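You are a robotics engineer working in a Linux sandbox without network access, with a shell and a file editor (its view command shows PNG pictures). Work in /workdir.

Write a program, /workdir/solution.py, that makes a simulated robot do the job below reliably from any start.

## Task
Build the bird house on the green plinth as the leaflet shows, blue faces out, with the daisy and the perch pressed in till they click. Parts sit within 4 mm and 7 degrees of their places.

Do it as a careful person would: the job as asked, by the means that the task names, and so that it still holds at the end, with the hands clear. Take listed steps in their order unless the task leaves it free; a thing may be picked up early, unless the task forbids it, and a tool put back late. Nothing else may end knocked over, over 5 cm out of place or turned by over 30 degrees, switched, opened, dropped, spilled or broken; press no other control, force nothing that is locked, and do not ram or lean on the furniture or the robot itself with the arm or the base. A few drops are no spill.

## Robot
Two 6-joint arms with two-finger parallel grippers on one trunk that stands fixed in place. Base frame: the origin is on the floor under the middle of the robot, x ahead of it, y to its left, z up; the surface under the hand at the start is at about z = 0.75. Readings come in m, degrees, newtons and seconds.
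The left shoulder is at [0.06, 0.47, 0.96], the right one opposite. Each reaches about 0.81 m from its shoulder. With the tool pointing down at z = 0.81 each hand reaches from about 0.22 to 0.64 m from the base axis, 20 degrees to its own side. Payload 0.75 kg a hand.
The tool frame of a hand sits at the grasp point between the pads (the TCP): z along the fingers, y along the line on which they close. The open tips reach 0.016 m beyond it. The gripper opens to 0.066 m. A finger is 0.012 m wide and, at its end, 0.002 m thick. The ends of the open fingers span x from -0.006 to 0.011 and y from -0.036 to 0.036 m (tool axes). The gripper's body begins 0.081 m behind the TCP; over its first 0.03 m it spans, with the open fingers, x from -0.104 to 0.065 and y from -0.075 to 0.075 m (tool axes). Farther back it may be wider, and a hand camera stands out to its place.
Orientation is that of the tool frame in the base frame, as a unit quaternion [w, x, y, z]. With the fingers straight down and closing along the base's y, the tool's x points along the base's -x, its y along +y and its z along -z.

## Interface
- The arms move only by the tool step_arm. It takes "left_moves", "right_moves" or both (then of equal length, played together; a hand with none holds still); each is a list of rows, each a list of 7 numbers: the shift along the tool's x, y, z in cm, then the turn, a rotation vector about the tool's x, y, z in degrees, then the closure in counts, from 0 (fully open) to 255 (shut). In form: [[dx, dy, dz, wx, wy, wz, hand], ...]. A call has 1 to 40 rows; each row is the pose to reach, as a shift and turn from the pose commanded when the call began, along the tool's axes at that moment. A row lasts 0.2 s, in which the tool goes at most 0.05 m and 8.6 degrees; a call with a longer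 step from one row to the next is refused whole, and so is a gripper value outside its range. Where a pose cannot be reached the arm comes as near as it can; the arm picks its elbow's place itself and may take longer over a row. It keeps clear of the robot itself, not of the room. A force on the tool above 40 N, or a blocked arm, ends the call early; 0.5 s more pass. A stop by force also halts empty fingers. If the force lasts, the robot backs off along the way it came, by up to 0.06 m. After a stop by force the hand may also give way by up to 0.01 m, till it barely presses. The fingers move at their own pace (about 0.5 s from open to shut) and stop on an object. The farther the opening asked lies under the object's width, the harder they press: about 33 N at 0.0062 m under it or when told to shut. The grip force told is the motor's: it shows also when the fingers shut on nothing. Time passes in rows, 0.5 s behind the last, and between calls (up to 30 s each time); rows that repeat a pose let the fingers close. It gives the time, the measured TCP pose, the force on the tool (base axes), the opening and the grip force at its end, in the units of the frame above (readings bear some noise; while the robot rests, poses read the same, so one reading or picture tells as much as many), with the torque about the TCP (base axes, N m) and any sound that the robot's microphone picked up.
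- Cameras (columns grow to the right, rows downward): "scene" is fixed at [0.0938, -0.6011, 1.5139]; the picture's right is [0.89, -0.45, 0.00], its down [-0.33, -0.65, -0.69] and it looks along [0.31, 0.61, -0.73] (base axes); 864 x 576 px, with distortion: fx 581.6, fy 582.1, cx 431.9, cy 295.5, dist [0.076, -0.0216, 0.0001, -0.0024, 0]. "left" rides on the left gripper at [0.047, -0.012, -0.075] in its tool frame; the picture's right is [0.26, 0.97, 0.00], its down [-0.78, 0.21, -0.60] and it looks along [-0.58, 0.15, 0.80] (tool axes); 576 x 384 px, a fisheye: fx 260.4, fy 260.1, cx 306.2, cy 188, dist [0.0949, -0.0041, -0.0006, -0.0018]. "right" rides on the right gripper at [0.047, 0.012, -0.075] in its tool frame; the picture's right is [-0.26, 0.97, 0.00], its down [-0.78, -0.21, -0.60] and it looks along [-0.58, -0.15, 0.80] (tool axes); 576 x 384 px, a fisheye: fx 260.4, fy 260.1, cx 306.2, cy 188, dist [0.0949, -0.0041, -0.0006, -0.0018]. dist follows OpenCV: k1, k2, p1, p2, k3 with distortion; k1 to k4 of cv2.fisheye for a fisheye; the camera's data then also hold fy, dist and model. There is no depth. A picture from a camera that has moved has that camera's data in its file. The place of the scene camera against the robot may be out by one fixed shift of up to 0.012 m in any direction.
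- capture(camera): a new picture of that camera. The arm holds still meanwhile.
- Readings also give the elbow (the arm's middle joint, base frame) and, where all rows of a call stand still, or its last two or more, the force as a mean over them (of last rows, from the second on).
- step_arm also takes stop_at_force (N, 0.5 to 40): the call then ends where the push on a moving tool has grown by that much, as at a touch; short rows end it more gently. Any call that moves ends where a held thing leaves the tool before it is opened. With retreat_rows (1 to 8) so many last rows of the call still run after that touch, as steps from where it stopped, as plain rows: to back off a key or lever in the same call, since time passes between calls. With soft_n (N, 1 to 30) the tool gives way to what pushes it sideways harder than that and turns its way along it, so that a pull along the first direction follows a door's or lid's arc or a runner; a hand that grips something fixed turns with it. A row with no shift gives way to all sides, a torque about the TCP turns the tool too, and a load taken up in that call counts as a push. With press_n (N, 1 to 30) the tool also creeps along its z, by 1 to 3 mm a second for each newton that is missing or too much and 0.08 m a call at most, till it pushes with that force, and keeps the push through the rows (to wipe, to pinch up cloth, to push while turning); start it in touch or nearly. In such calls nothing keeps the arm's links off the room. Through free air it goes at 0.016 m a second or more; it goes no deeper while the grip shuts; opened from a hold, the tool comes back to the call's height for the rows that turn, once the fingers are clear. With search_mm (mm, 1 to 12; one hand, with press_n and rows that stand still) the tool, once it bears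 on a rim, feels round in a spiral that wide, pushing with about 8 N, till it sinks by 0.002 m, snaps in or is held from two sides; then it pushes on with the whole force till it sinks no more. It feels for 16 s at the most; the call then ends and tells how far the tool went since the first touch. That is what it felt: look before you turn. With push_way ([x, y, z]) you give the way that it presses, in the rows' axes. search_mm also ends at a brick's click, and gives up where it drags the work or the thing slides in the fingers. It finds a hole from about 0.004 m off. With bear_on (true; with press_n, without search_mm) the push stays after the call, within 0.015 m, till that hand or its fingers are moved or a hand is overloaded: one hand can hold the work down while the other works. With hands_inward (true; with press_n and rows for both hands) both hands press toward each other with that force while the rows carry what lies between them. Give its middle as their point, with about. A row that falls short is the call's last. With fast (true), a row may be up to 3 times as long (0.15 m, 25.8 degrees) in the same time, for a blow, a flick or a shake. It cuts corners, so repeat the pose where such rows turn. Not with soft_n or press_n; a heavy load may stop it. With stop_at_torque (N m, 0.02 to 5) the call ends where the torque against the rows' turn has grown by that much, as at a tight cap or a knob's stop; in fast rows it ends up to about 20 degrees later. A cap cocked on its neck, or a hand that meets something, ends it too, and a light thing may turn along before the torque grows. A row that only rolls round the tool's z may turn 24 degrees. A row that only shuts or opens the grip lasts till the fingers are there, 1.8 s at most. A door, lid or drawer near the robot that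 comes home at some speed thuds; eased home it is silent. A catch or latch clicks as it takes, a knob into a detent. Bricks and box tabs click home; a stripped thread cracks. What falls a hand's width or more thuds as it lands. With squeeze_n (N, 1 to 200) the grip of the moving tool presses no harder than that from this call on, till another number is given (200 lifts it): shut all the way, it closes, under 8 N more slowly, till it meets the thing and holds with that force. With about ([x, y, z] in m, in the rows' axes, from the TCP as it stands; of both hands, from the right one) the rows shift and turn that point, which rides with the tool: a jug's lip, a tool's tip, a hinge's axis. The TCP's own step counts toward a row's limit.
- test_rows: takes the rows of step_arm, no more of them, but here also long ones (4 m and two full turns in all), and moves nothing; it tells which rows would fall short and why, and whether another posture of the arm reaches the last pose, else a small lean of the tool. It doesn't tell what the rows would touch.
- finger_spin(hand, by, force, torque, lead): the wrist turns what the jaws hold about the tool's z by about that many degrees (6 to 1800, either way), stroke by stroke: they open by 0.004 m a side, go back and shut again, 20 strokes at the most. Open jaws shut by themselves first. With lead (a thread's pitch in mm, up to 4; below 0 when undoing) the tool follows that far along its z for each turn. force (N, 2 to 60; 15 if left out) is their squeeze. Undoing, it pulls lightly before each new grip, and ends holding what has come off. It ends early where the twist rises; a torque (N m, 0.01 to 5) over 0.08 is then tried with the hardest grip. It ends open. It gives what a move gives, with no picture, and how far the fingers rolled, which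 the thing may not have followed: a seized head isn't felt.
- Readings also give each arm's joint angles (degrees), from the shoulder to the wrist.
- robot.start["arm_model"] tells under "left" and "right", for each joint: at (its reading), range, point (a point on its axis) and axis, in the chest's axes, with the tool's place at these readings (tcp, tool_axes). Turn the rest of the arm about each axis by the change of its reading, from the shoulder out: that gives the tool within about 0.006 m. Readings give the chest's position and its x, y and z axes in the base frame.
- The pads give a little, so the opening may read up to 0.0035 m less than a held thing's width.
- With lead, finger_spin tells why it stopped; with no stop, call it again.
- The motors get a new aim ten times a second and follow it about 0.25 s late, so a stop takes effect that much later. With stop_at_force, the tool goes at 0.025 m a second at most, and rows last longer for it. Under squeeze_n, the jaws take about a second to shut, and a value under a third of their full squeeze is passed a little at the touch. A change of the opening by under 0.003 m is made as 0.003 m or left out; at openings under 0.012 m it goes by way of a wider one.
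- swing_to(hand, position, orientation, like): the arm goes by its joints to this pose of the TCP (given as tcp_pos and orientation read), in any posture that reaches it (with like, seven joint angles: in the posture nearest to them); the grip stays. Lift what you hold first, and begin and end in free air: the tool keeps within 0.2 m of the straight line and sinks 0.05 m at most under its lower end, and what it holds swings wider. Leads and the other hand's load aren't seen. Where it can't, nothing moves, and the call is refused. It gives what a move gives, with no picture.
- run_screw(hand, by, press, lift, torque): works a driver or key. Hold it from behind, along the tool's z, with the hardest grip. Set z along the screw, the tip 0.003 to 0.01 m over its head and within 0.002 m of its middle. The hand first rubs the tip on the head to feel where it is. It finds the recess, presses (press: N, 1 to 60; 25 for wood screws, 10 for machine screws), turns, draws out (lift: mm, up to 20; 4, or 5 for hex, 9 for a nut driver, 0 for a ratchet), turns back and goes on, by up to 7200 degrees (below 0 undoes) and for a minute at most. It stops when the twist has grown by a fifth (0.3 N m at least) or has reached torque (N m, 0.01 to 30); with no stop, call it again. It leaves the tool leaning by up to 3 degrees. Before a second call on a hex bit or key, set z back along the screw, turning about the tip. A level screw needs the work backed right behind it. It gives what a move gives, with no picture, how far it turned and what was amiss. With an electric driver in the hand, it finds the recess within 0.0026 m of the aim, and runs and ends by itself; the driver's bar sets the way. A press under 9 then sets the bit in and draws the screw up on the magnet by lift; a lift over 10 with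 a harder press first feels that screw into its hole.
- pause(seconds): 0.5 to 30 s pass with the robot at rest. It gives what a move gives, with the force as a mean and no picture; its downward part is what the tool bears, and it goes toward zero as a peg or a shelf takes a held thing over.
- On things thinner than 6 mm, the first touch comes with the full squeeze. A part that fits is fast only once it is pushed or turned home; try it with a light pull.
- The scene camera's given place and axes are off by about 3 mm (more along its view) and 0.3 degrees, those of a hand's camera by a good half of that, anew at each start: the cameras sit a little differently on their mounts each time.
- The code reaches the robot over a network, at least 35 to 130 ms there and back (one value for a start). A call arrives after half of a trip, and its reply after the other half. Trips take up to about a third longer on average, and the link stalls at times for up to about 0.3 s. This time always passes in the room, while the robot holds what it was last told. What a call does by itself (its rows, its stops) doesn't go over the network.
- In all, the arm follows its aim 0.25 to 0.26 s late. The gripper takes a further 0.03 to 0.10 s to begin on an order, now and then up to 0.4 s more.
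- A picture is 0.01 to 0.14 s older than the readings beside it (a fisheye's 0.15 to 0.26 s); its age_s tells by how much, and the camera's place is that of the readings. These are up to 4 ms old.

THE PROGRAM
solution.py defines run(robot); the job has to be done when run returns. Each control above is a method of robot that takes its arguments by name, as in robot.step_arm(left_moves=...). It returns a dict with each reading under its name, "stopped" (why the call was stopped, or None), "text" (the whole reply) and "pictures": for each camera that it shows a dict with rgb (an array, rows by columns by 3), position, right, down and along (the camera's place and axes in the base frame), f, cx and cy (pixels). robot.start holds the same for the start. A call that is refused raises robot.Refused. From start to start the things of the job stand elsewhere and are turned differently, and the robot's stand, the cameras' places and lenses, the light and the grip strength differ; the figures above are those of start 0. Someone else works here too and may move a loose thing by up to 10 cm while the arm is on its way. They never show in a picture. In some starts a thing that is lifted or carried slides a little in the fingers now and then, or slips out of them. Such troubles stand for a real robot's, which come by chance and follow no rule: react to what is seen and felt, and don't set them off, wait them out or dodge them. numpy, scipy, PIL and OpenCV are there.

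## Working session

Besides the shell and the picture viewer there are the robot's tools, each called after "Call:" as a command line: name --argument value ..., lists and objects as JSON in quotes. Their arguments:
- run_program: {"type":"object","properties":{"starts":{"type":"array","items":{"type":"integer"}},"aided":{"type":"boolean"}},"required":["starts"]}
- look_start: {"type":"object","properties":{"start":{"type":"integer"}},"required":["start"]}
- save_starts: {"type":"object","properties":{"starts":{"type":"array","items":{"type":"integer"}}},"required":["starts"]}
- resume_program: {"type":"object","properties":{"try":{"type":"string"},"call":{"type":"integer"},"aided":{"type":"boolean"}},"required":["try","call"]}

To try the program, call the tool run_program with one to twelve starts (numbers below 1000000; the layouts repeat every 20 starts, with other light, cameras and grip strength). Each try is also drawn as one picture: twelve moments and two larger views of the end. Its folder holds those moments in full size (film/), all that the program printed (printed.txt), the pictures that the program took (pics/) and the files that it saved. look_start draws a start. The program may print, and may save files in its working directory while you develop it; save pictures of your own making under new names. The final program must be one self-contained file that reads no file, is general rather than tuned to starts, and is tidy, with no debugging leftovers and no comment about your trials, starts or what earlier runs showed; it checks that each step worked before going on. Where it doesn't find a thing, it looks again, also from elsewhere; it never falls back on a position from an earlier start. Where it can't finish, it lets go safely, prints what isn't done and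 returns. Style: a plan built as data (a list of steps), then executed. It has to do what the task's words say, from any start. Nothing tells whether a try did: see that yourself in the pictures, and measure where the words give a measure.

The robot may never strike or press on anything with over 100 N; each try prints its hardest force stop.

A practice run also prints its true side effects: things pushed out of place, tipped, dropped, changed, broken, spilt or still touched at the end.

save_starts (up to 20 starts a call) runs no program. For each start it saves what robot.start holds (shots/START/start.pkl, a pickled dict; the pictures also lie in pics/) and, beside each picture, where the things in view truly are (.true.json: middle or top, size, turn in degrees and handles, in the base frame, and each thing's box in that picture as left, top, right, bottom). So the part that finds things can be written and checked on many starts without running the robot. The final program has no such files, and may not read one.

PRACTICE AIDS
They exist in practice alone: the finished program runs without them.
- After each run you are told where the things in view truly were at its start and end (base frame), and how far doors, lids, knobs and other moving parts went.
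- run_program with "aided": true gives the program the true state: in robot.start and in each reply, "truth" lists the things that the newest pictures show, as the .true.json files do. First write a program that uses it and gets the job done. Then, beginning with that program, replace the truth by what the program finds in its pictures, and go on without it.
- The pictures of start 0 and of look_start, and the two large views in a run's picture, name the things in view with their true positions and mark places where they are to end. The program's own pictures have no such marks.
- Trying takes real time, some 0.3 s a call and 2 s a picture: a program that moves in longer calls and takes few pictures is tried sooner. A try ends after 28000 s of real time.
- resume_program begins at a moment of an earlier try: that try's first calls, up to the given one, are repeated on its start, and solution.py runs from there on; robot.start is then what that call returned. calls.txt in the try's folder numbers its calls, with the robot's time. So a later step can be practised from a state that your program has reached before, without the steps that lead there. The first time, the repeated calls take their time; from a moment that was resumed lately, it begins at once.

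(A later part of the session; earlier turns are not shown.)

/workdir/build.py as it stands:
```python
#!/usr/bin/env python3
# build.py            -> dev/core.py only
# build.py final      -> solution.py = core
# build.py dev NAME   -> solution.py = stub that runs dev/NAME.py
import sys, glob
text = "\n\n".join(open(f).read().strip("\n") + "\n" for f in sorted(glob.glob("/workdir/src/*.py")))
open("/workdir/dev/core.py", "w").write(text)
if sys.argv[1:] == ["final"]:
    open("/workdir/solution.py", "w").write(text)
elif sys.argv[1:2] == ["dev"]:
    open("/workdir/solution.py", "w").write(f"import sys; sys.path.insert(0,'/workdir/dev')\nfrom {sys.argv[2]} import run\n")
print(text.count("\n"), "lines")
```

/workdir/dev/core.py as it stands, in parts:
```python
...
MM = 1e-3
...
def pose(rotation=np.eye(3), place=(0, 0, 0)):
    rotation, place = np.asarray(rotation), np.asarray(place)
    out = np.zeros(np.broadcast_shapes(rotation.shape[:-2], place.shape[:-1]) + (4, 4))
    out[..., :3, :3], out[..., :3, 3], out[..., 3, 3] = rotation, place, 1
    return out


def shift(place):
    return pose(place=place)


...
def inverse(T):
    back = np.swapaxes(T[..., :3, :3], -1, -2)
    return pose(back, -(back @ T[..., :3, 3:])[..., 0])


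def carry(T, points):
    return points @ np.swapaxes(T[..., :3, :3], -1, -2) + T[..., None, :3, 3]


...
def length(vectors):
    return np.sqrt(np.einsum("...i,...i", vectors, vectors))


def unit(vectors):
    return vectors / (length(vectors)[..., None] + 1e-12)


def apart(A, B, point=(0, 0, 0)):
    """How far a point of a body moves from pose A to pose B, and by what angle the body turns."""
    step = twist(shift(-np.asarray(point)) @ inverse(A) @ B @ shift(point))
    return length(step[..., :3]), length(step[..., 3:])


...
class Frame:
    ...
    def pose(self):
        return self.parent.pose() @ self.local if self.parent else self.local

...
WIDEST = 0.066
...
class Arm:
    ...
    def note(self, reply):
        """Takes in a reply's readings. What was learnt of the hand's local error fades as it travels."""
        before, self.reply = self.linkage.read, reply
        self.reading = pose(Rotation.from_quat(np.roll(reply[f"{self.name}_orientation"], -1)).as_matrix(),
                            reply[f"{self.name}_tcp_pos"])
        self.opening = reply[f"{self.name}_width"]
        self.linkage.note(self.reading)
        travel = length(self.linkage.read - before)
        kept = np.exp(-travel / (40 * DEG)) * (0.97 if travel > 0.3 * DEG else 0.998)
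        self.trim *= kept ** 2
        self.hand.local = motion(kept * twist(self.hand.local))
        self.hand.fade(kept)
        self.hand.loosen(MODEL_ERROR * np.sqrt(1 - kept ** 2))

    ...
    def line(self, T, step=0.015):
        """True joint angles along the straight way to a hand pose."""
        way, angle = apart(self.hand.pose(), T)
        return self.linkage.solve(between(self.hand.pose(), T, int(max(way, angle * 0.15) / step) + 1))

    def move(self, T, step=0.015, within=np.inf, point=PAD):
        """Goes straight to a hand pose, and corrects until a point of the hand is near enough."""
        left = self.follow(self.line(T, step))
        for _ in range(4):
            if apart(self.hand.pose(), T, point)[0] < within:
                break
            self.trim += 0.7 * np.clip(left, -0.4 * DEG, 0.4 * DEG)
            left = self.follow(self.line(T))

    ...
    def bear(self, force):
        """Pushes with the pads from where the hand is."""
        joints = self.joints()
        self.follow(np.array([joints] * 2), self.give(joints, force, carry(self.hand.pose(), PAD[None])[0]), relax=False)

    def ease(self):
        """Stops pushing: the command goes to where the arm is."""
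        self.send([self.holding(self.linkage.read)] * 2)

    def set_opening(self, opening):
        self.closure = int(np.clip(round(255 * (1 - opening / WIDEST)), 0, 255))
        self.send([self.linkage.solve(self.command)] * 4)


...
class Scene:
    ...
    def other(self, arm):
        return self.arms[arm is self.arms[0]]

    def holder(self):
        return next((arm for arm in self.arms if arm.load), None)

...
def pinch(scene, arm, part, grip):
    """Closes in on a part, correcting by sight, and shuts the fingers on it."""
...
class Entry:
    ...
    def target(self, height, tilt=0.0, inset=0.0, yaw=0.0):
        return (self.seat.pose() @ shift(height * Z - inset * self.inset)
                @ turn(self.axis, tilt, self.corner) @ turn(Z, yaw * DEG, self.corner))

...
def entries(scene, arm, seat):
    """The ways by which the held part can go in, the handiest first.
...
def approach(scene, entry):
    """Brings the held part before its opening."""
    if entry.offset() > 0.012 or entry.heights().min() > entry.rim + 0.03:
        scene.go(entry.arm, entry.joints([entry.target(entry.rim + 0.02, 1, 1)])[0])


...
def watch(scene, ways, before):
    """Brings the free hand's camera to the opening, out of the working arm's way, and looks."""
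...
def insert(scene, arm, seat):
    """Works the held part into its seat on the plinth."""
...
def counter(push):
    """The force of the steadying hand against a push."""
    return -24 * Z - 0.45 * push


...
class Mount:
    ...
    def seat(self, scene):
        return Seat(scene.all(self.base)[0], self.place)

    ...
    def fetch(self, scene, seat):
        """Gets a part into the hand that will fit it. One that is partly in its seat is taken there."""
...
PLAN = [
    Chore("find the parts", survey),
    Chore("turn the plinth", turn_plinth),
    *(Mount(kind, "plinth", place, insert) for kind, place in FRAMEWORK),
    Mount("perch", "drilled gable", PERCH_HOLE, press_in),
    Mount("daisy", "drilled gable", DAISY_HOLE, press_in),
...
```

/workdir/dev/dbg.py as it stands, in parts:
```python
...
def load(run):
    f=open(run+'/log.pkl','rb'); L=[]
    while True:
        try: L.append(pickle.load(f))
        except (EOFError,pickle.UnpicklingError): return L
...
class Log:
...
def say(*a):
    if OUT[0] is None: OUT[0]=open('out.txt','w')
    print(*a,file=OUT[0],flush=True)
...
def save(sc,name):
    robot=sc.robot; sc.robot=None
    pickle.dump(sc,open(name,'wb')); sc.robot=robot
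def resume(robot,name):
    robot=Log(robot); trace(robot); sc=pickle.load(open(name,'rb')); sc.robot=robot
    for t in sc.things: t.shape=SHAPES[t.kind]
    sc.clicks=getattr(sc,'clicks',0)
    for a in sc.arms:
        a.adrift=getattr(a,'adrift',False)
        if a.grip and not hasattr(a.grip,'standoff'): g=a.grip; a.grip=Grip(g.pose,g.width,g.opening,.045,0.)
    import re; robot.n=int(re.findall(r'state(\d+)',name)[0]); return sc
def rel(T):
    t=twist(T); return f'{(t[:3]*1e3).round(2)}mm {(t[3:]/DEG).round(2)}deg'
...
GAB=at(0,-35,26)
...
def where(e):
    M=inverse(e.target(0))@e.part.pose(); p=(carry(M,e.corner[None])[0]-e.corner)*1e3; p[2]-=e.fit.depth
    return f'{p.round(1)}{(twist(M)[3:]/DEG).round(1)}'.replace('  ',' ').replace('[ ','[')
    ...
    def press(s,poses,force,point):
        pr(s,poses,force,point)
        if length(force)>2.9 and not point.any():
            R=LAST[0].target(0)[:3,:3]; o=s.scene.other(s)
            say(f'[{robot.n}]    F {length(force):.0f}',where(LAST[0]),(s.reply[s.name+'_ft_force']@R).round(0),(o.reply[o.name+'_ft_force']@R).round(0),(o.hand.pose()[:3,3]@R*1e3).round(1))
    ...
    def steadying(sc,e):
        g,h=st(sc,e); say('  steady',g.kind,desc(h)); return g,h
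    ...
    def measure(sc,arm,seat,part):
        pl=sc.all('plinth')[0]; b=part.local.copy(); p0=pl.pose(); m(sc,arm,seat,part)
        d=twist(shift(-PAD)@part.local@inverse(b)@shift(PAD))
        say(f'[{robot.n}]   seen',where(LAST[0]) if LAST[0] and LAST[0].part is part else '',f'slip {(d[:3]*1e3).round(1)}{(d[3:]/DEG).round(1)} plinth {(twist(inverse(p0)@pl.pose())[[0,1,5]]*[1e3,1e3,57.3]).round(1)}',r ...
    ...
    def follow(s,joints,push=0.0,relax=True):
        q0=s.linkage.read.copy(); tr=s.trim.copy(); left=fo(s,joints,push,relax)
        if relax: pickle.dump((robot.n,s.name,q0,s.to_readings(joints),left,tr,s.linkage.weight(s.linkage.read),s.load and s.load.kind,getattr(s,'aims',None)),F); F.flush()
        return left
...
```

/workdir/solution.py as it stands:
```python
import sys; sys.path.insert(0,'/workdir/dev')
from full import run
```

View /workdir/tmp/a.jpg

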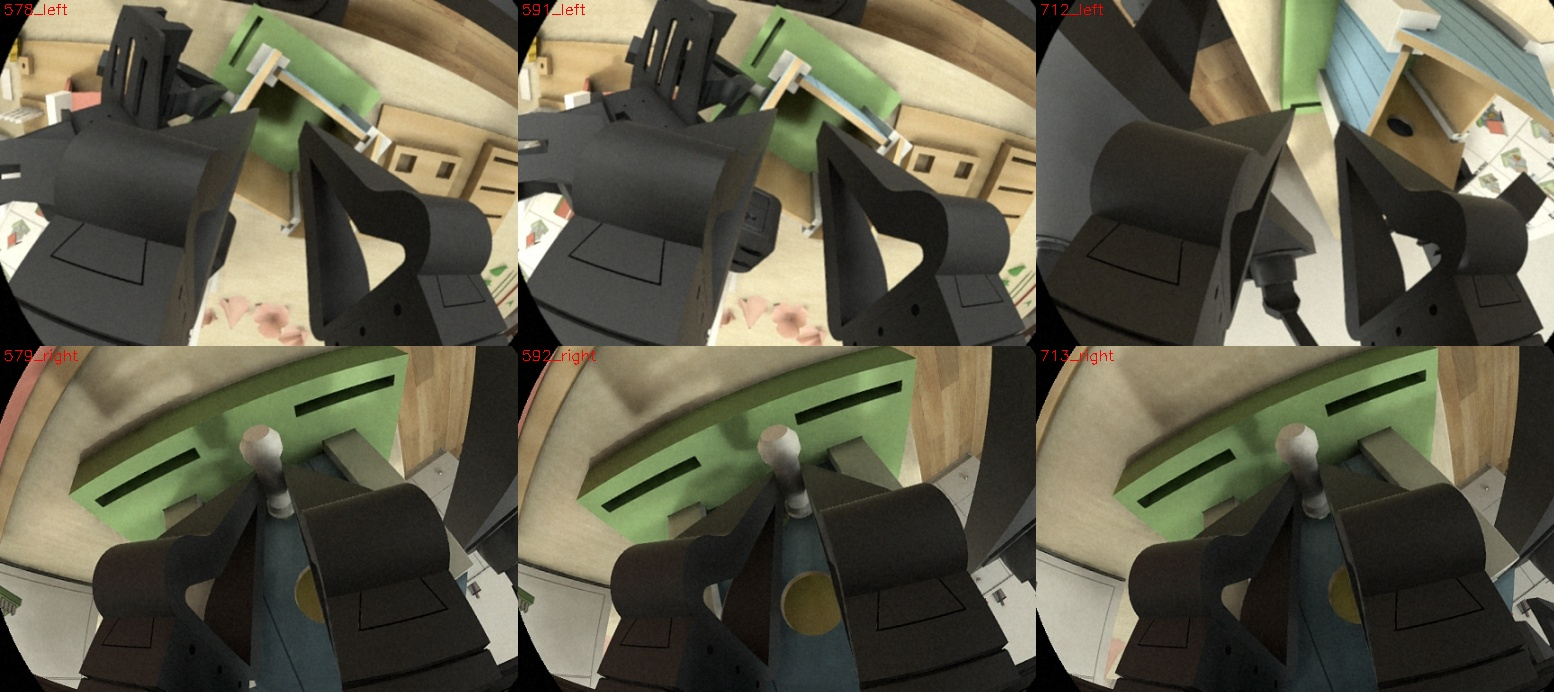

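```bash
cd /workdir && cat > dev/exp10.py <<'E'
from dbg import *
def run(robot):
    sc=resume(robot,'/workdir/runs/042_start30/state488.pkl'); robot=sc.robot
    step=PLAN[10]; seat=step.seat(sc); way=step.fetch(sc,seat); arm=way.arm; holder=sc.other(arm); seat.local=seat.local@way.symmetry
    holder.set_opening(WIDEST)
    before=[]
    approach(sc,entries(sc,arm,seat)[0])
    sc.seat=seat; save(sc,f'state{robot.n}.pkl')
    for _ in range(3):
        watch(sc,entries(sc,arm,seat),before); e=entries(sc,arm,seat)[0]; say(robot.n,where(e),rel(inverse(GAB)@seat.base.local))
    e=entries(sc,arm,seat)[0]
    grip=inverse(e.part.local)
    arm.move(e.target(e.rim+4*MM)@grip,0.005,1.2*MM,e.part.local[:3,3])
    gable,g=steadying(sc,e); pinch(sc,holder,gable,g); w=-e.target(0)[:3,2]
    holder.bear(counter(4*w))
    measure(sc,arm,seat,e.part); say(robot.n,where(e),rel(inverse(GAB)@seat.base.local))
    sc.entry=e; save(sc,f'state{robot.n}.pkl')
    def tip(): return (inverse(e.target(e.rim))@e.part.pose())[:3,3]*1e3
    D=[]
    for x,y in product(np.arange(-2.4,2.5,.8),repeat=2):
        off=shift([x*MM,y*MM,0])
        if tip()[2]<1.5: arm.move(e.part.pose()@shift(4*MM*Z)@grip,0.005)
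        arm.move(e.target(e.rim+2.5*MM)@off@grip,0.005,.6*MM,e.part.local[:3,3]); a=tip()
        e.press([e.target(e.rim)@off]*2,0,2); b=tip()
        e.press([e.part.pose()]*2,0,6); c=tip()
        h=holder.hand.pose()[:3,3]@e.target(0)[:3,:3]*1e3
        D.append(np.r_[x,y,a,b,c,h]); say(robot.n,D[-1].round(1))
    np.save('scan.npy',D)
    arm.move(e.part.pose()@shift(6*MM*Z)@grip,0.005)
    measure(sc,arm,seat,e.part); say(robot.n,where(e),rel(inverse(GAB)@seat.base.local))
E
./build.py dev exp10
```

```text
2379 lines
```

Call:
resume_program --try "042_start30" --call 488 --aided true

```text
start 30: the program crashed; ended at 920 s after 17 calls; force stops 1, the hardest at 48 N; side effects: none; picture: runs/043_start30/film.png
truly, at the start (base frame, m): bird house plinth middle [0.404, 0.037, 0.763], turned -85.0 degrees; grooved post middle [0.364, 0.295, 0.82], turned -84.0 degrees; grooved post middle [0.443, 0.304, 0.82], turned 6.0 degrees; grooved post middle [0.371, 0.231, 0.82], turned -84.0 degrees; grooved post middle [0.45, 0.24, 0.82], turned -174.0 degrees; side wall middle [0.318, 0.411, 0.81], turned -84.0 degrees; side wall middle [0.366, 0.416, 0.81], turned -84.0 degrees; drilled gable middle [0.418, 0.422, 0.841], turned -84.0 degrees; plain gable middle [0.463, 0.427, 0.841], turned -84.0 degrees; picket fence middle [0.42, -0.335, 0.792], turned -90.0 degrees; picket fence middle [0.473, -0.335, 0.792], turned -90.0 degrees; pitched roof middle [0.435, -0.175, 0.809], turned -90.0 degrees; daisy ring middle [0.319, -0.392, 0.765], turned 78.0 degrees; perch peg middle [0.386, -0.413, 0.758], turned -97.0 degrees; parts board middle [0.415, -0.235, 0.761], turned -90.0 degrees; leaflet middle [0.65, -0.19, 0.883], turned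 -90.0 degrees
truly, at the end (base frame, m): bird house plinth middle [0.363, 0.047, 0.763], turned -18.0 degrees; grooved post middle [0.4, -0.001, 0.813], turned 72.0 degrees; grooved post middle [0.431, 0.094, 0.813], turned 162.0 degrees; grooved post middle [0.305, 0.03, 0.813], turned -18.0 degrees; grooved post middle [0.336, 0.125, 0.813], turned -108.0 degrees; side wall middle [0.321, 0.078, 0.823], turned -108.0 degrees; side wall middle [0.416, 0.047, 0.823], turned 72.0 degrees; drilled gable middle [0.351, 0.014, 0.854], turned -18.0 degrees; plain gable middle [0.384, 0.11, 0.854], turned 162.0 degrees; picket fence middle [0.42, -0.335, 0.792], turned -90.0 degrees; picket fence middle [0.473, -0.335, 0.792], turned -90.0 degrees; pitched roof middle [0.435, -0.175, 0.809], turned -90.0 degrees; daisy ring middle [0.319, -0.392, 0.765], turned 78.0 degrees; perch peg middle [0.386, -0.413, 0.758], turned -97.0 degrees; gel swatch tile middle [0.39, -0.45, 0.751], turned -90.0 degrees; gel swatch tile middle [0.39, -0.54, 0.751], turned -90.0 degrees
Traceback (most recent call last):
  File "/workdir/dev/exp10.py", line 4, in run
    step=PLAN[10]; seat=step.seat(sc); way=step.fetch(sc,seat); arm=way.arm; holder=sc.other(arm); seat.local=seat.local@way.symmetry
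                                           ~~~~~~~~~~^^^^^^^^^
  File "/workdir/dev/core.py", line 2317, in fetch
    pick_up(scene, way)
    ~~~~~~~^^^^^^^^^^^^
  File "/workdir/dev/core.py", line 1785, in pick_up
    take(scene, way.arm, way.part, way.grip)
    ~~~~^^^^^^^^^^^^^^^^^^^^^^^^^^^^^^^^^^^^
  File "/workdir/dev/core.py", line 1779, in take
    pinch(scene, arm, part, grip)
    ~~~~~^^^^^^^^^^^^^^^^^^^^^^^^
  File "/workdir/dev/core.py", line 1756, in pinch
    arm.move(part.pose() @ grip.backed(way), 0.01, within)
    ~~~~~~~~^^^^^^^^^^^^^^^^^^^^^^^^^^^^^^^^^^^^^^^^^^^^^^
  File "/workdir/dev/core.py", line 936, in move
    left = self.follow(self.line(T))
  File "/workdir/dev/core.py", line 921, in follow
    self.send([*aims, aims[-1], aims[-1], *([self.holding(wanted[-1])] if relax else [])])
    ~~~~~~~~~^^^^^^^^^^^^^^^^^^^^^^^^^^^^^^^^^^^^^^^^^^^^^^^^^^^^^^^^^^^^^^^^^^^^^^^^^^^^^
  File "/workdir/dev/core.py", line 893, in send
    raise Trouble(f"the {self.name} arm was held up: {reason}")
core.Trouble: the right arm was held up: stopped in row 3 (right hand): the force on the tool passed its limit at 48 N (the readings are from after the stop); the commanded pose is now the measured one
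```

```bash
cd /workdir; cat tmp/last.py; python3 - <<'E'
import sys; sys.path.insert(0,'dev')
from dbg import *
for run,lo in (('runs/043_start30',0),('runs/042_start30',488)):
    L=load(run)
    for i in range(lo+7,min(len(L),lo+20)):
        n,kw,r=L[i]
        if 'right_tcp_pos' in r: print(i,n,len(kw.get('right_moves',[])),np.array(r['right_tcp_pos'])*1e3,r['right_ft_force'],r['right_width'],r['stopped'])
E
cat runs/043_start30/out.txt
```

```text
import sys,glob; sys.path.insert(0,'dev')
from dbg import *
L=load(glob.glob(f'runs/{sys.argv[1]}*')[0])
for n,kw,r in L[-int(sys.argv[2]) if len(sys.argv)>2 else -1:]:
    print(n,{k:(np.round(v[-1],2).tolist(),len(v)) if isinstance(v,list) and isinstance(v[0],list) else v for k,v in kw.items()})
    print('\n'.join(l for l in r['text'].split('\n') if not any(l.startswith(w) for w in('left_o','right_o','chest','left_el','right_el','clock','left_ft_t','right_ft_t','left_mean','right_mean','left_grip','right_grip','left joints','right joints','truth'))))
7 step_arm 6 [ 371.9 -400.6  789.1] [-2.3, -0.9, -1.4] 0.0189 None
8 step_arm 4 [ 374.1 -400.3  790. ] [0.7, 1.1, -1.3] 0.0189 None
9 pause 0 [ 374.1 -400.5  790. ] [0.4, 1.7, -1.2] 0.0189 None
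11 step_arm 6 [ 379.1 -405.8  770.6] [-9.6, -1.0, 14.1] 0.018 None
12 step_arm 4 [ 379.4 -405.8  770.6] [-12.7, -1.2, 14.4] 0.018 None
13 step_arm 4 [ 379.6 -405.7  770.4] [-15.6, 0.2, 22.5] 0.0174 None
14 step_arm 4 [ 379.8 -405.6  770.2] [-19.8, 2.2, 28.1] 0.0174 None
15 step_arm 4 [ 379.5 -405.9  770.9] [-2.7, -0.8, 7.2] 0.0183 stopped in row 3 (right hand): the force on the tool passed its limit at 48 N (the readings are from after the stop); the commanded pose is now the measured one
16 swing_to 0 [ 379.4 -405.9  770.9] [-3.0, -1.4, 6.6] 0.0183 None
17 swing_to 0 [ 380.3 -405.5  771.1] [-7.9, 0.6, 10.8] 0.0186 None
495 step_arm 6 [ 375.2 -401.9  787.4] [-1.4, -1.3, -1.4] 0.0189 None
496 step_arm 4 [ 378.4 -401.9  789.2] [0.9, 1.2, -1.3] 0.0189 None
497 pause 0 [ 378.5 -401.8  789.3] [1.4, 1.7, -0.2] 0.0189 None
499 step_arm 6 [ 384.4 -406.9  771.2] [-4.4, 0.1, 7.2] 0.0186 None
500 step_arm 4 [ 384.8 -406.6  771.2] [-4.1, -1.7, 6.3] 0.0186 None
501 step_arm 4 [ 385.1 -406.6  770.8] [-3.2, -0.4, 11.1] 0.0186 None
502 step_arm 4 [ 385.1 -406.5  770.7] [-7.3, -0.2, 15.6] 0.018 None
503 step_arm 4 [ 385.1 -406.6  770.7] [-6.3, 1.8, 14.9] 0.0183 None
504 step_arm 4 [ 385.6 -406.3  770.4] [-2.1, 1.2, 8.4] 0.0096 None
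505 step_arm 7 [ 386.1 -406.6  798.2] [1.1, 0.4, -0.8] 0.0096 None
506 pause 0 [ 386.  -406.7  798.2] [1.4, 1.0, -1.1] 0.0096 None
[494] r pic perch:107/0.51 roof:19/0.97 rightb:200/0.75 daisy:91/0.89
[498] r pic perch:128/0.53 rightb:189/0.68 fence:25/0.94 daisy:108/0.61
[503] >>> stopped in row 3 (right hand): the force on the tool passed its limit at 48 N (the readings are from after the stop); the commanded pose is now the measured one
```

```bash
cd /workdir && python3 - <<'E'
import sys; sys.path.insert(0,'tmp'); from ed import sub
sub('60','''        """Goes straight to a hand pose, and corrects until a point of the hand is near enough."""
        left = self.follow(self.line(T, step))
        for _ in range(4):
            if apart(self.hand.pose(), T, point)[0] < within:
                break
''','''        """Goes straight to a hand pose, and corrects until a point of the hand is near enough or meets something."""
        free, left = self.force, self.follow(self.line(T, step))
        for _ in range(4):
            short, = carry(T, point[None]) - carry(self.hand.pose(), point[None])
            if length(short) < within:
                break
            if (free - self.force) @ unit(short) > 10:
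                return self.ease()
''')
sub('60','''        self.opening = reply[f"{self.name}_width"]
''','''        self.opening, self.force = reply[f"{self.name}_width"], np.array(reply[f"{self.name}_ft_force"])
''')
sub('dev/dbg.py','''        a.adrift=getattr(a,'adrift',False)
''','''        a.adrift=getattr(a,'adrift',False); a.force=np.array(a.reply[a.name+'_ft_force'])
''')
E
./build.py dev exp10
```

```text
2382 lines
```

Call:
resume_program --try "042_start30" --call 488 --aided true

```text
start 30: the program ran to its end; ended at 1479 s after 400 calls; force stops 0; side effects: house back is still touched; house perch is still touched; picture: runs/044_start30/film.png
truly, at the start (base frame, m): bird house plinth middle [0.404, 0.037, 0.763], turned -85.0 degrees; grooved post middle [0.364, 0.295, 0.82], turned -84.0 degrees; grooved post middle [0.443, 0.304, 0.82], turned 6.0 degrees; grooved post middle [0.371, 0.231, 0.82], turned -84.0 degrees; grooved post middle [0.45, 0.24, 0.82], turned -174.0 degrees; side wall middle [0.318, 0.411, 0.81], turned -84.0 degrees; side wall middle [0.366, 0.416, 0.81], turned -84.0 degrees; drilled gable middle [0.418, 0.422, 0.841], turned -84.0 degrees; plain gable middle [0.463, 0.427, 0.841], turned -84.0 degrees; picket fence middle [0.42, -0.335, 0.792], turned -90.0 degrees; picket fence middle [0.473, -0.335, 0.792], turned -90.0 degrees; pitched roof middle [0.435, -0.175, 0.809], turned -90.0 degrees; daisy ring middle [0.319, -0.392, 0.765], turned 78.0 degrees; perch peg middle [0.386, -0.413, 0.758], turned -97.0 degrees; parts board middle [0.415, -0.235, 0.761], turned -90.0 degrees; leaflet middle [0.65, -0.19, 0.883], turned -90.0 degrees
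truly, at the end (base frame, m): bird house plinth middle [0.363, 0.047, 0.763], turned -18.0 degrees; grooved post middle [0.4, -0.001, 0.813], turned 72.0 degrees; grooved post middle [0.43, 0.094, 0.814], turned 163.0 degrees; grooved post middle [0.304, 0.03, 0.813], turned -18.0 degrees; grooved post middle [0.334, 0.124, 0.814], turned -108.0 degrees; side wall middle [0.319, 0.077, 0.823], turned -108.0 degrees; side wall middle [0.415, 0.046, 0.823], turned 73.0 degrees; drilled gable middle [0.351, 0.015, 0.854], turned -18.0 degrees; plain gable middle [0.381, 0.108, 0.854], turned 162.0 degrees; picket fence middle [0.42, -0.335, 0.792], turned -90.0 degrees; picket fence middle [0.473, -0.335, 0.792], turned -90.0 degrees; pitched roof middle [0.435, -0.175, 0.809], turned -90.0 degrees; daisy ring middle [0.319, -0.392, 0.765], turned 78.0 degrees; perch peg middle [0.341, -0.016, 0.804], turned -14.0 degrees; parts board middle [0.415, -0.235, 0.761], turned -90.0 degrees; parts board middle [0.399, 0.34, 0.765], turned -84.0 degrees
```

```bash
cd /workdir; ls runs/044_start30/*.pkl; grep -v "^[0-9]* \[ *-\?[0-9.]* *-\?[0-9.]* .*\]$" runs/044_start30/out.txt | cut -c1-170 | tail -22; python3 - <<'E'
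import numpy as np
np.set_printoptions(precision=1,suppress=True,linewidth=200)
D=np.load('runs/044_start30/scan.npy'); D[:,11:]-=D[0,11:]
for d in D: print(' '.join(f'{v:5.1f}'+(' |' if i in(1,4,7,10) else '') for i,v in enumerate(d)))
E
```

```text
runs/044_start30/log.pkl
runs/044_start30/state506.pkl
runs/044_start30/state539.pkl
[494] r pic perch:110/0.58 roof:17/1.00 rightb:197/0.80 fence:16/0.98 daisy:82/0.90
[497] r pic perch:124/0.84 roof:23/0.92 rightb:193/0.73 daisy:138/0.60
[503] r pic perch:93/0.92 rightb:185/0.74 fence:79/0.81 daisy:39/0.82
[510] l pic plinth:200/0.99 drille:73/0.80 perch:49/0.81 roof:50/0.84 leftbo:132/0.94 post:43/0.91 post:34/0.90 post:73/0.89 post:58/0.99 wall:129/0.93 wall:44/0.65 plain
[510] r pic plinth:256/0.98 drille:60/0.91 perch:93/0.95 roof:115/1.00 post:21/0.92 post:18/0.98 rightb:75/0.97
510 [0.1 1.6 19.8][-0.6 -12.7  0.1] [-0.86 -0.35  0.89]mm [-0.02 -0.02 -0.08]deg
[514] l pic plinth:116/0.93 drille:62/0.92 perch:29/0.87 roof:45/0.95 leftbo:226/0.92 post:22/0.90 post:42/0.95 post:24/0.80 post:34/0.88 wall:54/0.90 wall:62/0.74 plaing
[514] r pic plinth:259/0.97 drille:57/0.89 perch:94/0.96 roof:115/0.99 post:21/0.88 post:19/0.98 rightb:75/0.94
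514 [-0.1 2. 19.7][-0.5 -12.9  0.1] [-0.9  -0.36  0.96]mm [-0.01  0.02  0.18]deg
[518] l pic plinth:160/0.95 drille:164/0.88 perch:61/0.77 roof:143/0.93 leftbo:107/0.87 post:34/0.88 post:92/0.94 post:89/0.88 wall:132/0.90 rightb:142/0.89 fence:54/0.95
[518] r pic plinth:258/0.94 drille:57/0.93 perch:95/0.96 roof:115/0.95 post:21/0.88 post:20/0.97 rightb:75/0.89
518 [-0.3 2.4 19.9][-0.7 -13.  0.1] [-0.97 -0.22  0.85]mm [0.01 0.11 0.13]deg
[528] l pic plinth:53/0.97 plaing:88/0.87 roof:16/1.00 leftbo:255/0.95 post:72/0.92 post:34/0.98 post:26/0.83 wall:18/0.59 wall:85/0.62 drille:149/0.86 rightb:24/0.96
[531] l pic plinth:62/0.92 plaing:96/0.96 roof:17/1.00 leftbo:250/0.97 post:79/0.97 post:32/0.78 post:36/0.87 wall:87/0.66 drille:158/0.84 rightb:26/0.88
[539] l pic plinth:53/0.86 drille:114/0.85 roof:25/1.00 leftbo:307/0.97 post:90/0.97 post:34/0.91 wall:72/0.75 plaing:94/0.95 rightb:30/0.89
[539] r pic plinth:374/0.98 drille:52/0.78 perch:95/0.95 roof:54/0.88 post:35/0.97 rightb:74/0.82
539 [-1.1 0.5 3.4][-0.3 -0.2 0.6] [-1.02 -0.26  1.25]mm [0.35 0.31 0.26]deg
[888] l pic plinth:54/0.95 drille:115/0.92 roof:16/1.00 leftbo:303/0.98 post:91/0.97 post:16/0.77 wall:87/0.80 plaing:115/0.74 rightb:22/0.91
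[888] r pic plinth:370/0.97 drille:54/0.82 perch:94/0.96 roof:53/0.89 post:35/0.99 rightb:76/0.76
888 [-0.8 1.7 5.1][1.5 0.2 -0.5] [-1.15  0.2   1.32]mm [0.02 0.22 0.43]deg
 -2.4  -2.4 |  -2.5  -2.2   2.7 |  -4.2  -1.1  -1.5 |  -4.4  -0.9  -2.0 |   0.0   0.0   0.0
 -2.4  -1.6 |  -2.6  -1.3   2.4 |  -5.2  -2.2  -1.4 |  -5.4  -2.0  -1.8 |  -0.1  -0.1   0.2
 -2.4  -0.8 |  -4.3  -2.1   2.8 |  -4.2   1.2  -1.7 |  -4.4   1.2  -1.7 |  -0.2  -0.5   0.6
 -2.4   0.0 |  -1.6  -0.0   2.1 |  -3.0   0.1  -1.6 |  -2.9   0.3  -1.8 |  -0.3  -0.6   0.8
 -2.4   0.8 |  -3.1   2.9   0.8 |  -3.9   2.4  -1.6 |  -3.8   2.3  -1.8 |  -0.4  -0.7   0.9
 -2.4   1.6 |  -2.5   1.5   2.2 |  -4.4   3.5  -0.6 |  -5.1   3.8  -1.6 |  -0.4  -0.6   1.1
 -2.4   2.4 |  -3.4   1.5   2.3 |  -3.9   5.5  -1.3 |  -4.0   5.6  -1.6 |  -0.6  -0.7   1.2
 -1.6  -2.4 |  -1.1  -2.3   2.8 |  -3.7  -1.0  -1.5 |  -3.8  -1.0  -1.5 |  -0.5  -0.8   1.2
 -1.6  -1.6 |  -1.6  -2.8   3.7 |  -4.1  -0.9  -0.7 |  -4.5  -0.2  -1.4 |  -0.6  -0.9   1.3
 -1.6  -0.8 |  -3.0  -2.2   2.8 |  -3.9  -0.5  -1.4 |  -4.0  -0.4  -1.6 |  -0.6  -0.9   1.3
 -1.6   0.0 |  -1.2   0.2   2.6 |  -4.2   0.1  -1.3 |  -4.3   0.0  -1.4 |  -0.6  -1.0   1.3
 -1.6   0.8 |  -1.0   0.5   2.0 |  -1.8   1.5  -1.1 |  -1.9   1.5  -1.3 |  -0.7  -1.0   1.3
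 -1.6   1.6 |  -1.7   2.5   2.1 |  -2.1   4.5  -1.4 |  -2.1   4.7  -1.5 |  -0.7  -1.1   1.2
 -1.6   2.4 |  -1.8   2.8   2.5 |  -2.6   3.4  -1.3 |  -2.7   3.3  -1.5 |  -0.6  -1.1   1.3
 -0.8  -2.4 |  -0.6  -2.7   3.1 |  -1.4  -1.6  -1.4 |  -1.4  -1.5  -1.5 |  -0.7  -1.2   1.3
 -0.8  -1.6 |  -0.6  -2.0   2.5 |  -3.3  -1.4  -0.0 |  -4.8  -1.7  -1.4 |  -0.7  -1.2   1.4
 -0.8  -0.8 |  -1.2   0.6   1.5 |  -2.5   0.7  -1.4 |  -2.6   0.8  -1.5 |  -0.6  -1.3   1.4
 -0.8   0.0 |  -1.3  -0.2   1.5 |  -1.4   1.0  -1.4 |  -1.6   0.9  -1.6 |  -0.7  -1.3   1.3
 -0.8   0.8 |  -0.9   0.3   2.6 |  -1.8   1.9  -1.5 |  -1.8   1.9  -1.6 |  -0.7  -1.3   1.3
 -0.8   1.6 |  -1.0   1.6   2.5 |  -3.2   2.0  -1.4 |  -3.3   1.9  -1.6 |  -0.6  -1.4   1.2
 -0.8   2.4 |  -1.1   1.6   3.5 |  -4.0   3.2  -1.1 |  -4.2   3.3  -1.5 |  -0.6  -1.4   1.3
  0.0  -2.4 |  -0.1  -1.9   2.4 |  -0.2  -1.4   0.0 |  -0.6  -1.2  -1.0 |  -0.7  -1.5   1.4
  0.0  -1.6 |   0.3  -1.5   2.5 |   0.0  -1.3  -0.9 |  -0.1  -1.2  -1.4 |  -0.6  -1.6   1.4
  0.0  -0.8 |   0.4  -1.1   3.0 |  -0.9   0.4  -1.2 |  -1.1   0.7  -1.4 |  -0.6  -1.6   1.4
  0.0   0.0 |  -0.1  -0.4   3.1 |  -3.0   1.6  -1.4 |  -3.0   1.7  -1.6 |  -0.6  -1.6   1.4
  0.0   0.8 |   1.9  -0.1   3.3 |  -1.6   1.5  -1.5 |  -1.6   1.5  -1.6 |  -0.7  -1.7   1.4
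  0.0   1.6 |  -0.2   0.6   3.7 |  -2.4   1.4  -1.2 |  -2.6   1.4  -1.5 |  -0.7  -1.7   1.4
  0.0   2.4 |  -0.3   2.2   2.3 |  -2.4   3.4  -1.4 |  -2.4   3.5  -1.5 |  -0.7  -1.7   1.4
  0.8  -2.4 |   1.0  -2.8   2.8 |  -0.1  -2.0   0.1 |  -0.3  -1.6  -0.8 |  -0.7  -1.8   1.5
  0.8  -1.6 |   1.2  -2.1   2.3 |   0.2  -2.0  -0.6 |   0.0  -1.9  -1.2 |  -0.7  -2.0   1.4
  0.8  -0.8 |   2.4  -0.8   3.0 |   1.5  -0.2  -1.5 |   1.5  -0.2  -1.7 |  -0.6  -1.9   1.2
  0.8   0.0 |  -0.3   0.1   2.7 |  -1.7   0.2  -0.4 |  -2.7  -0.2  -1.5 |  -0.6  -2.0   1.4
  0.8   0.8 |   1.4   0.7   2.6 |  -0.2   1.7  -1.8 |  -0.2   1.8  -1.9 |  -0.6  -2.0   1.1
  0.8   1.6 |   0.9  -1.0   2.6 |  -0.4  -0.8   0.8 |  -0.7  -0.2  -0.9 |  -0.6  -2.1   1.2
  0.8   2.4 |   0.3   3.0   1.9 |  -1.2   3.2  -1.4 |  -1.3   3.3  -1.6 |  -0.6  -2.2   1.2
  1.6  -2.4 |   2.9  -0.7   2.5 |   1.1  -0.8  -0.4 |   0.5  -0.5  -1.4 |  -0.6  -2.2   1.3
  1.6  -1.6 |   2.3  -1.8   2.0 |   1.4  -0.8  -1.2 |   1.2  -0.7  -1.4 |  -0.6  -2.2   1.4
  1.6  -0.8 |   1.7  -0.2   0.9 |   1.5  -0.1  -1.7 |   1.4   0.0  -2.1 |  -0.6  -2.3   1.3
  1.6   0.0 |   1.0  -0.3   3.1 |   1.1   0.6  -0.4 |   0.7   0.8  -1.0 |  -0.6  -2.3   1.3
  1.6   0.8 |   1.6   0.3   2.5 |   0.9   0.9  -0.6 |   0.6   1.2  -1.5 |  -0.6  -2.3   1.3
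  1.6   1.6 |   2.0   1.5   2.3 |  -0.0   1.3  -1.0 |  -0.5   1.2  -1.4 |  -0.6  -2.3   1.3
  1.6   2.4 |   1.6   1.8   2.3 |  -1.0   1.3   0.6 |  -1.8   1.8  -0.6 |  -0.6  -2.4   1.3
  2.4  -2.4 |   3.0  -2.0   3.0 |   1.1  -2.2  -1.7 |   1.1  -2.2  -1.9 |  -0.6  -2.4   1.3
  2.4  -1.6 |   1.0  -3.2   3.9 |  -0.2  -1.7  -1.3 |  -1.3  -1.9  -1.7 |  -0.6  -2.4   1.4
  2.4  -0.8 |   2.6  -0.6   2.5 |   0.2  -0.2  -0.6 |   0.0  -0.1  -1.6 |  -0.5  -2.5   1.3
  2.4   0.0 |   2.9  -0.6   3.0 |   0.2  -0.5  -1.8 |   0.0  -0.3  -2.3 |  -0.5  -2.5   1.2
  2.4   0.8 |   2.3   0.5   2.3 |   0.0  -0.2  -0.2 |  -0.7   0.0  -1.1 |  -0.6  -2.6   1.3
  2.4   1.6 |   2.3   1.2   2.7 |  -0.6  -0.0   0.3 |  -1.0   0.1  -0.8 |  -0.6  -2.6   1.4
  2.4   2.4 |   2.4   2.2   2.7 |   0.3   2.1  -0.3 |  -1.1   2.1  -2.1 |  -0.4  -2.5   1.4
```

```bash
cd /workdir && for r in 042_start26 042_start31 042_start32 041_start5 041_start9 042_start28; do echo $r; awk '/step 10/{p=1} /step 11/{p=0} p' runs/$r/out.txt | grep -v " pic\|TRUTH\|===\|pick_up\|way_from_t\|hand_over" | sed 's/  */ /g; s/\] \[[^]]*\] \[[^]]*\] \[[^]]*\]$/]/' | cut -c1-135 | tail -13; done
```

```text
042_start26
[563] seen slip [ 0.2 0. -0.4][0. 0.2 0.1] plinth [-0.1 -0.2 0. ] [-0.93 0.8 1.23]mm [-0.15 0.04 -0.04]deg
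[565] hover [-1.37 0.37] [1.7 -0.2 3.8][-3.4 -12.2 -0.2]
[572] enter [-5.6 -0.8 -7.2][-0.3 0.6 -0.3]
[575] seen [-0.2 0.9 0.8][4.7 1. -1.7] slip [ 0.3 -0.2 -0.1][ 0.3 -3.6 1. ] plinth [-2.5 6.5 -1.2] [-1.09 1.15 3.22]mm [-1.95 -1.43 0.0
 steady plain gable 60deg@[ 22. 0. 112.]w6
[591] F 6 [0.7 2.5 -0.3][4.7 0.9 -2.2]
[593] F 9 [0.5 2.4 -1.2][4.7 0.8 -2.3]
[595] F 12 [0.4 2.8 -3. ][4.8 0.4 -2.4]
[597] >>> heard: snap
[597] F 15 [-0.4 3.4 -5.4][5. -0.2 -2.5]
[599] F 5 [-0.4 3.4 -5.8][4.8 -0.2 -2.6]
[609] seen [-0.2 0.1 -4.9][0.1 -0.6 -2.8] slip [-0.3 -0.1 0. ][-0.1 0. -0.7] plinth [1.7 0.2 0.1] [-0.14 0.25 0.75]mm [-0.37 -0.08 -0.1
 final 0.3mm 0.7deg 
042_start31
[528] seen slip [ 0.1 0. -0. ][-0. 0.2 0. ] plinth [-0. -0. 0.] [ 0.37 -0.64 1. ]mm [-0.1 0.02 -0.13]deg
[529] hover [-1. 1.] [2.5 -2.2 4.5][-9.1 -8.9 0.1]
[536] enter [-4.7 1.3 -6.3][-0.1 0.6 -0.1]
[539] seen [-0.8 -0.5 0.1][2.4 0.1 -1.5] slip [ 0.4 0. -0.4][ 0. -0.6 0.1] plinth [-2. 4.3 -0.8] [-0.16 0.15 2.01]mm [-2.03 -1.42 0.2 ]
 steady plain gable 30deg@[ 22. 0. 112.]w6
[551] F 6 [-0.6 0. -0.9][2. 0.1 -1.4]
[553] F 9 [-0.8 0. -2. ][1.8 -0. -1.5]
[555] F 12 [-0.9 0.3 -3.4][1.7 -0.1 -1.8]
[557] >>> heard: snap
[557] F 15 [-0.6 0.8 -6. ][1.6 -0.5 -1.8]
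[559] F 5 [-0.7 0.7 -6.1][1.4 -0.1 -2. ]
[569] seen [-0. 0.1 -4.8][0.1 -0.3 -2.1] slip [-0.1 -0.2 -0.1][ 0.2 0. -0.2] plinth [0.7 1.8 0. ] [-0.62 0.6 1.31]mm [ 0.56 -0.13 0.19]
 final 0.2mm 0.3deg 
042_start32
[577] hover [-1.22 0.71] [2.1 -1.7 5.1][-6.5 -11.1 -0.2]
[585] enter [-4.9 -0.3 -6.2][-0.1 0.3 -0.2]
[588] seen [-0.1 0.5 1.2][6.1 -0.8 -1.9] slip [ 1.1 0.1 -1.8][ 0.1 -4.4 0.5] plinth [-2. 4.8 -0.6] [-1.52 0.94 5.3 ]mm [-2.04 -1.71 0.0
 steady plain gable 60deg@[ 22. 0. 112.]w6
[602] F 6 [0.3 1. 0.3][5.9 -1. -2. ]
[604] F 9 [0.2 1.3 -0.6][5.9 -1.2 -1.9]
[606] F 12 [0.2 1.3 -2.5][5.8 -1.6 -2.2]
[608] F 15 [0.3 1.3 -3.3][5.9 -1.8 -2.2]
[609] >>> heard: snap
[610] F 18 [0.8 2.7 -5.7][6.1 -2.3 -2.2]
[612] F 6 [1. 2.9 -5.8][6. -2.4 -2.1]
[622] seen [-0.1 -0.1 -4.7][0.1 -0.4 -2.3] slip [-0.2 -0.3 -0.2][ 0.1 -0. -0.4] plinth [1.2 2. 0.1] [0.29 0.07 0.86]mm [-0.48 -0.12 -0.
 final 0.4mm 0.5deg 
041_start5
[656] seen slip [0.2 0. 0.2][0. 0.2 0.1] plinth [ 0. 0. -0.] [-0.58 0.79 1.08]mm [-0.12 0.18 0.42]deg
[661] hover [-0.37 1.37] [-0.5 -2.3 5.2][-12.5 -3. -0.2]
[668] enter [-0.5 3.2 -6.4][0.4 -0.4 -0.2]
[671] seen [-0.1 0.7 0.9][1.9 -0.2 -0.8] slip [-0. 0. 0.1][0. 0.1 0. ] plinth [0.6 6.5 0.3] [-0.4 0.79 3.41]mm [-1.7 -0.51 0.42]deg
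 steady plain gable 30deg@[ 22. 0. 112.]w6
[683] F 6 [-0.7 1.5 -0.7][1.8 -0.2 -1. ]
[685] F 9 [-1. 1.6 -1.7][1.8 -0.1 -1. ]
[687] F 12 [-1. 1.8 -3.1][1.7 -0.2 -0.9]
[689] >>> heard: snap
[689] F 15 [-2. 2.5 -5.2][1.9 -0.5 -0.9]
[691] F 5 [-1.9 2.1 -5.7][1.8 -0.3 -0.9]
[701] seen [0.6 -0.3 -4.5][0.5 0.3 -1. ] slip [ 0.5 -0.3 -0.5][ 0.6 -0. 0.2] plinth [0.5 1.2 0.1] [-0.4 0.69 1.69]mm [-0.37 -0.38 -0.09
 final 0.8mm 0.6deg 
041_start9
[648] seen [7.6 -6.6 21.8][-7. 16.4 164.9] slip [-0. -0. -0.][ 0. -0.1 0. ] plinth [-0. 0.1 0.1] [-0.28 0.64 1.24]mm [-0.02 0.24 0.07]d
[649] hover [ 0.71 -1.22] [-1.1 2.6 3.5][11.2 6.1 0. ]
[656] enter [2.4 -6. -5. ][-0.5 -0.5 0.2]
[659] seen [0.6 -1.1 -0.1][-1.5 -2.2 2.2] slip [0.4 0. 0.2][ 0. -0.3 0. ] plinth [3.4 4.2 1.1] [0.26 0.65 2.15]mm [-1.33 2.19 -0.01]deg
 steady plain gable 45deg@[ 22. 0. 112.]w6
[672] F 6 [0.6 -0.1 -0.1][-1.6 -2.3 2.1]
[674] F 9 [0.9 0.2 -1. ][-1.4 -2.4 2.2]
[676] F 12 [0.8 0.7 -2.3][-1.6 -2.5 1.8]
[678] >>> heard: snap
[678] F 15 [1.7 1.2 -4.5][-1.5 -2.5 1.8]
[680] F 5 [1.7 1.3 -4.9][-1.2 -2.6 1.6]
[690] seen [-0.1 0.2 -4.7][-0.6 -0.3 1.4] slip [-0.2 -0.2 -0.2][ 0.3 -0. -0.6] plinth [ 0.6 1.6 -0. ] [0.54 0.89 1.11]mm [ 0.7 -0.03 0.
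 final 0.4mm 0.7deg 
042_start28
[801] seen [5.8 -7.6 -0.6][-0.2 0.1 -0. ] slip [-0. -0. 0.][-0. -0. -0.] plinth [ 0.2 -0.2 0. ] [1.39 0.53 0.64]mm [-1.45 0. 0.1 ]deg
[807] hover [ 1.41 -0. ] [-5.5 1.7 6.1][-0.2 13.1 -0.5]
[814] enter [4.1 -2.6 -4.9][0.4 -0.3 -0.1]
[817] seen [-4.8 1.4 -1.9][-0.1 -1.6 2. ] slip [-0. 0. 0.][-0. 0.1 -0. ] plinth [2.4 3.1 0.4] [ 1.88 -0.21 9.38]mm [-2.78 1.95 0.09]deg
 steady plain gable 45deg@[ 22. 0. 112.]w6
[833] F 6 [-4. 1.1 -3.3][0.1 -1.4 1.6]
[835] F 9 [-4.3 1.2 -3.8][0.1 -1.3 1.5]
[837] F 12 [-3.9 1.4 -5.5][-0.1 -1.3 1.4]
[839] >>> heard: snap
[839] F 15 [-3.3 1.7 -7.7][-0.1 -1.4 1.2]
[841] F 5 [-3.4 1.6 -7.7][-0. -1.2 1. ]
[851] seen [-0.5 0.3 -2.1][-0.7 -0.9 0.8] slip [-0.3 -2.6 -0.5][ 0.9 -0. -0.7] plinth [ 1. -0.7 -0. ] [-0.98 -0.62 1. ]mm [-0.61 -0.05 
 final 2.9mm 1.1deg 
```

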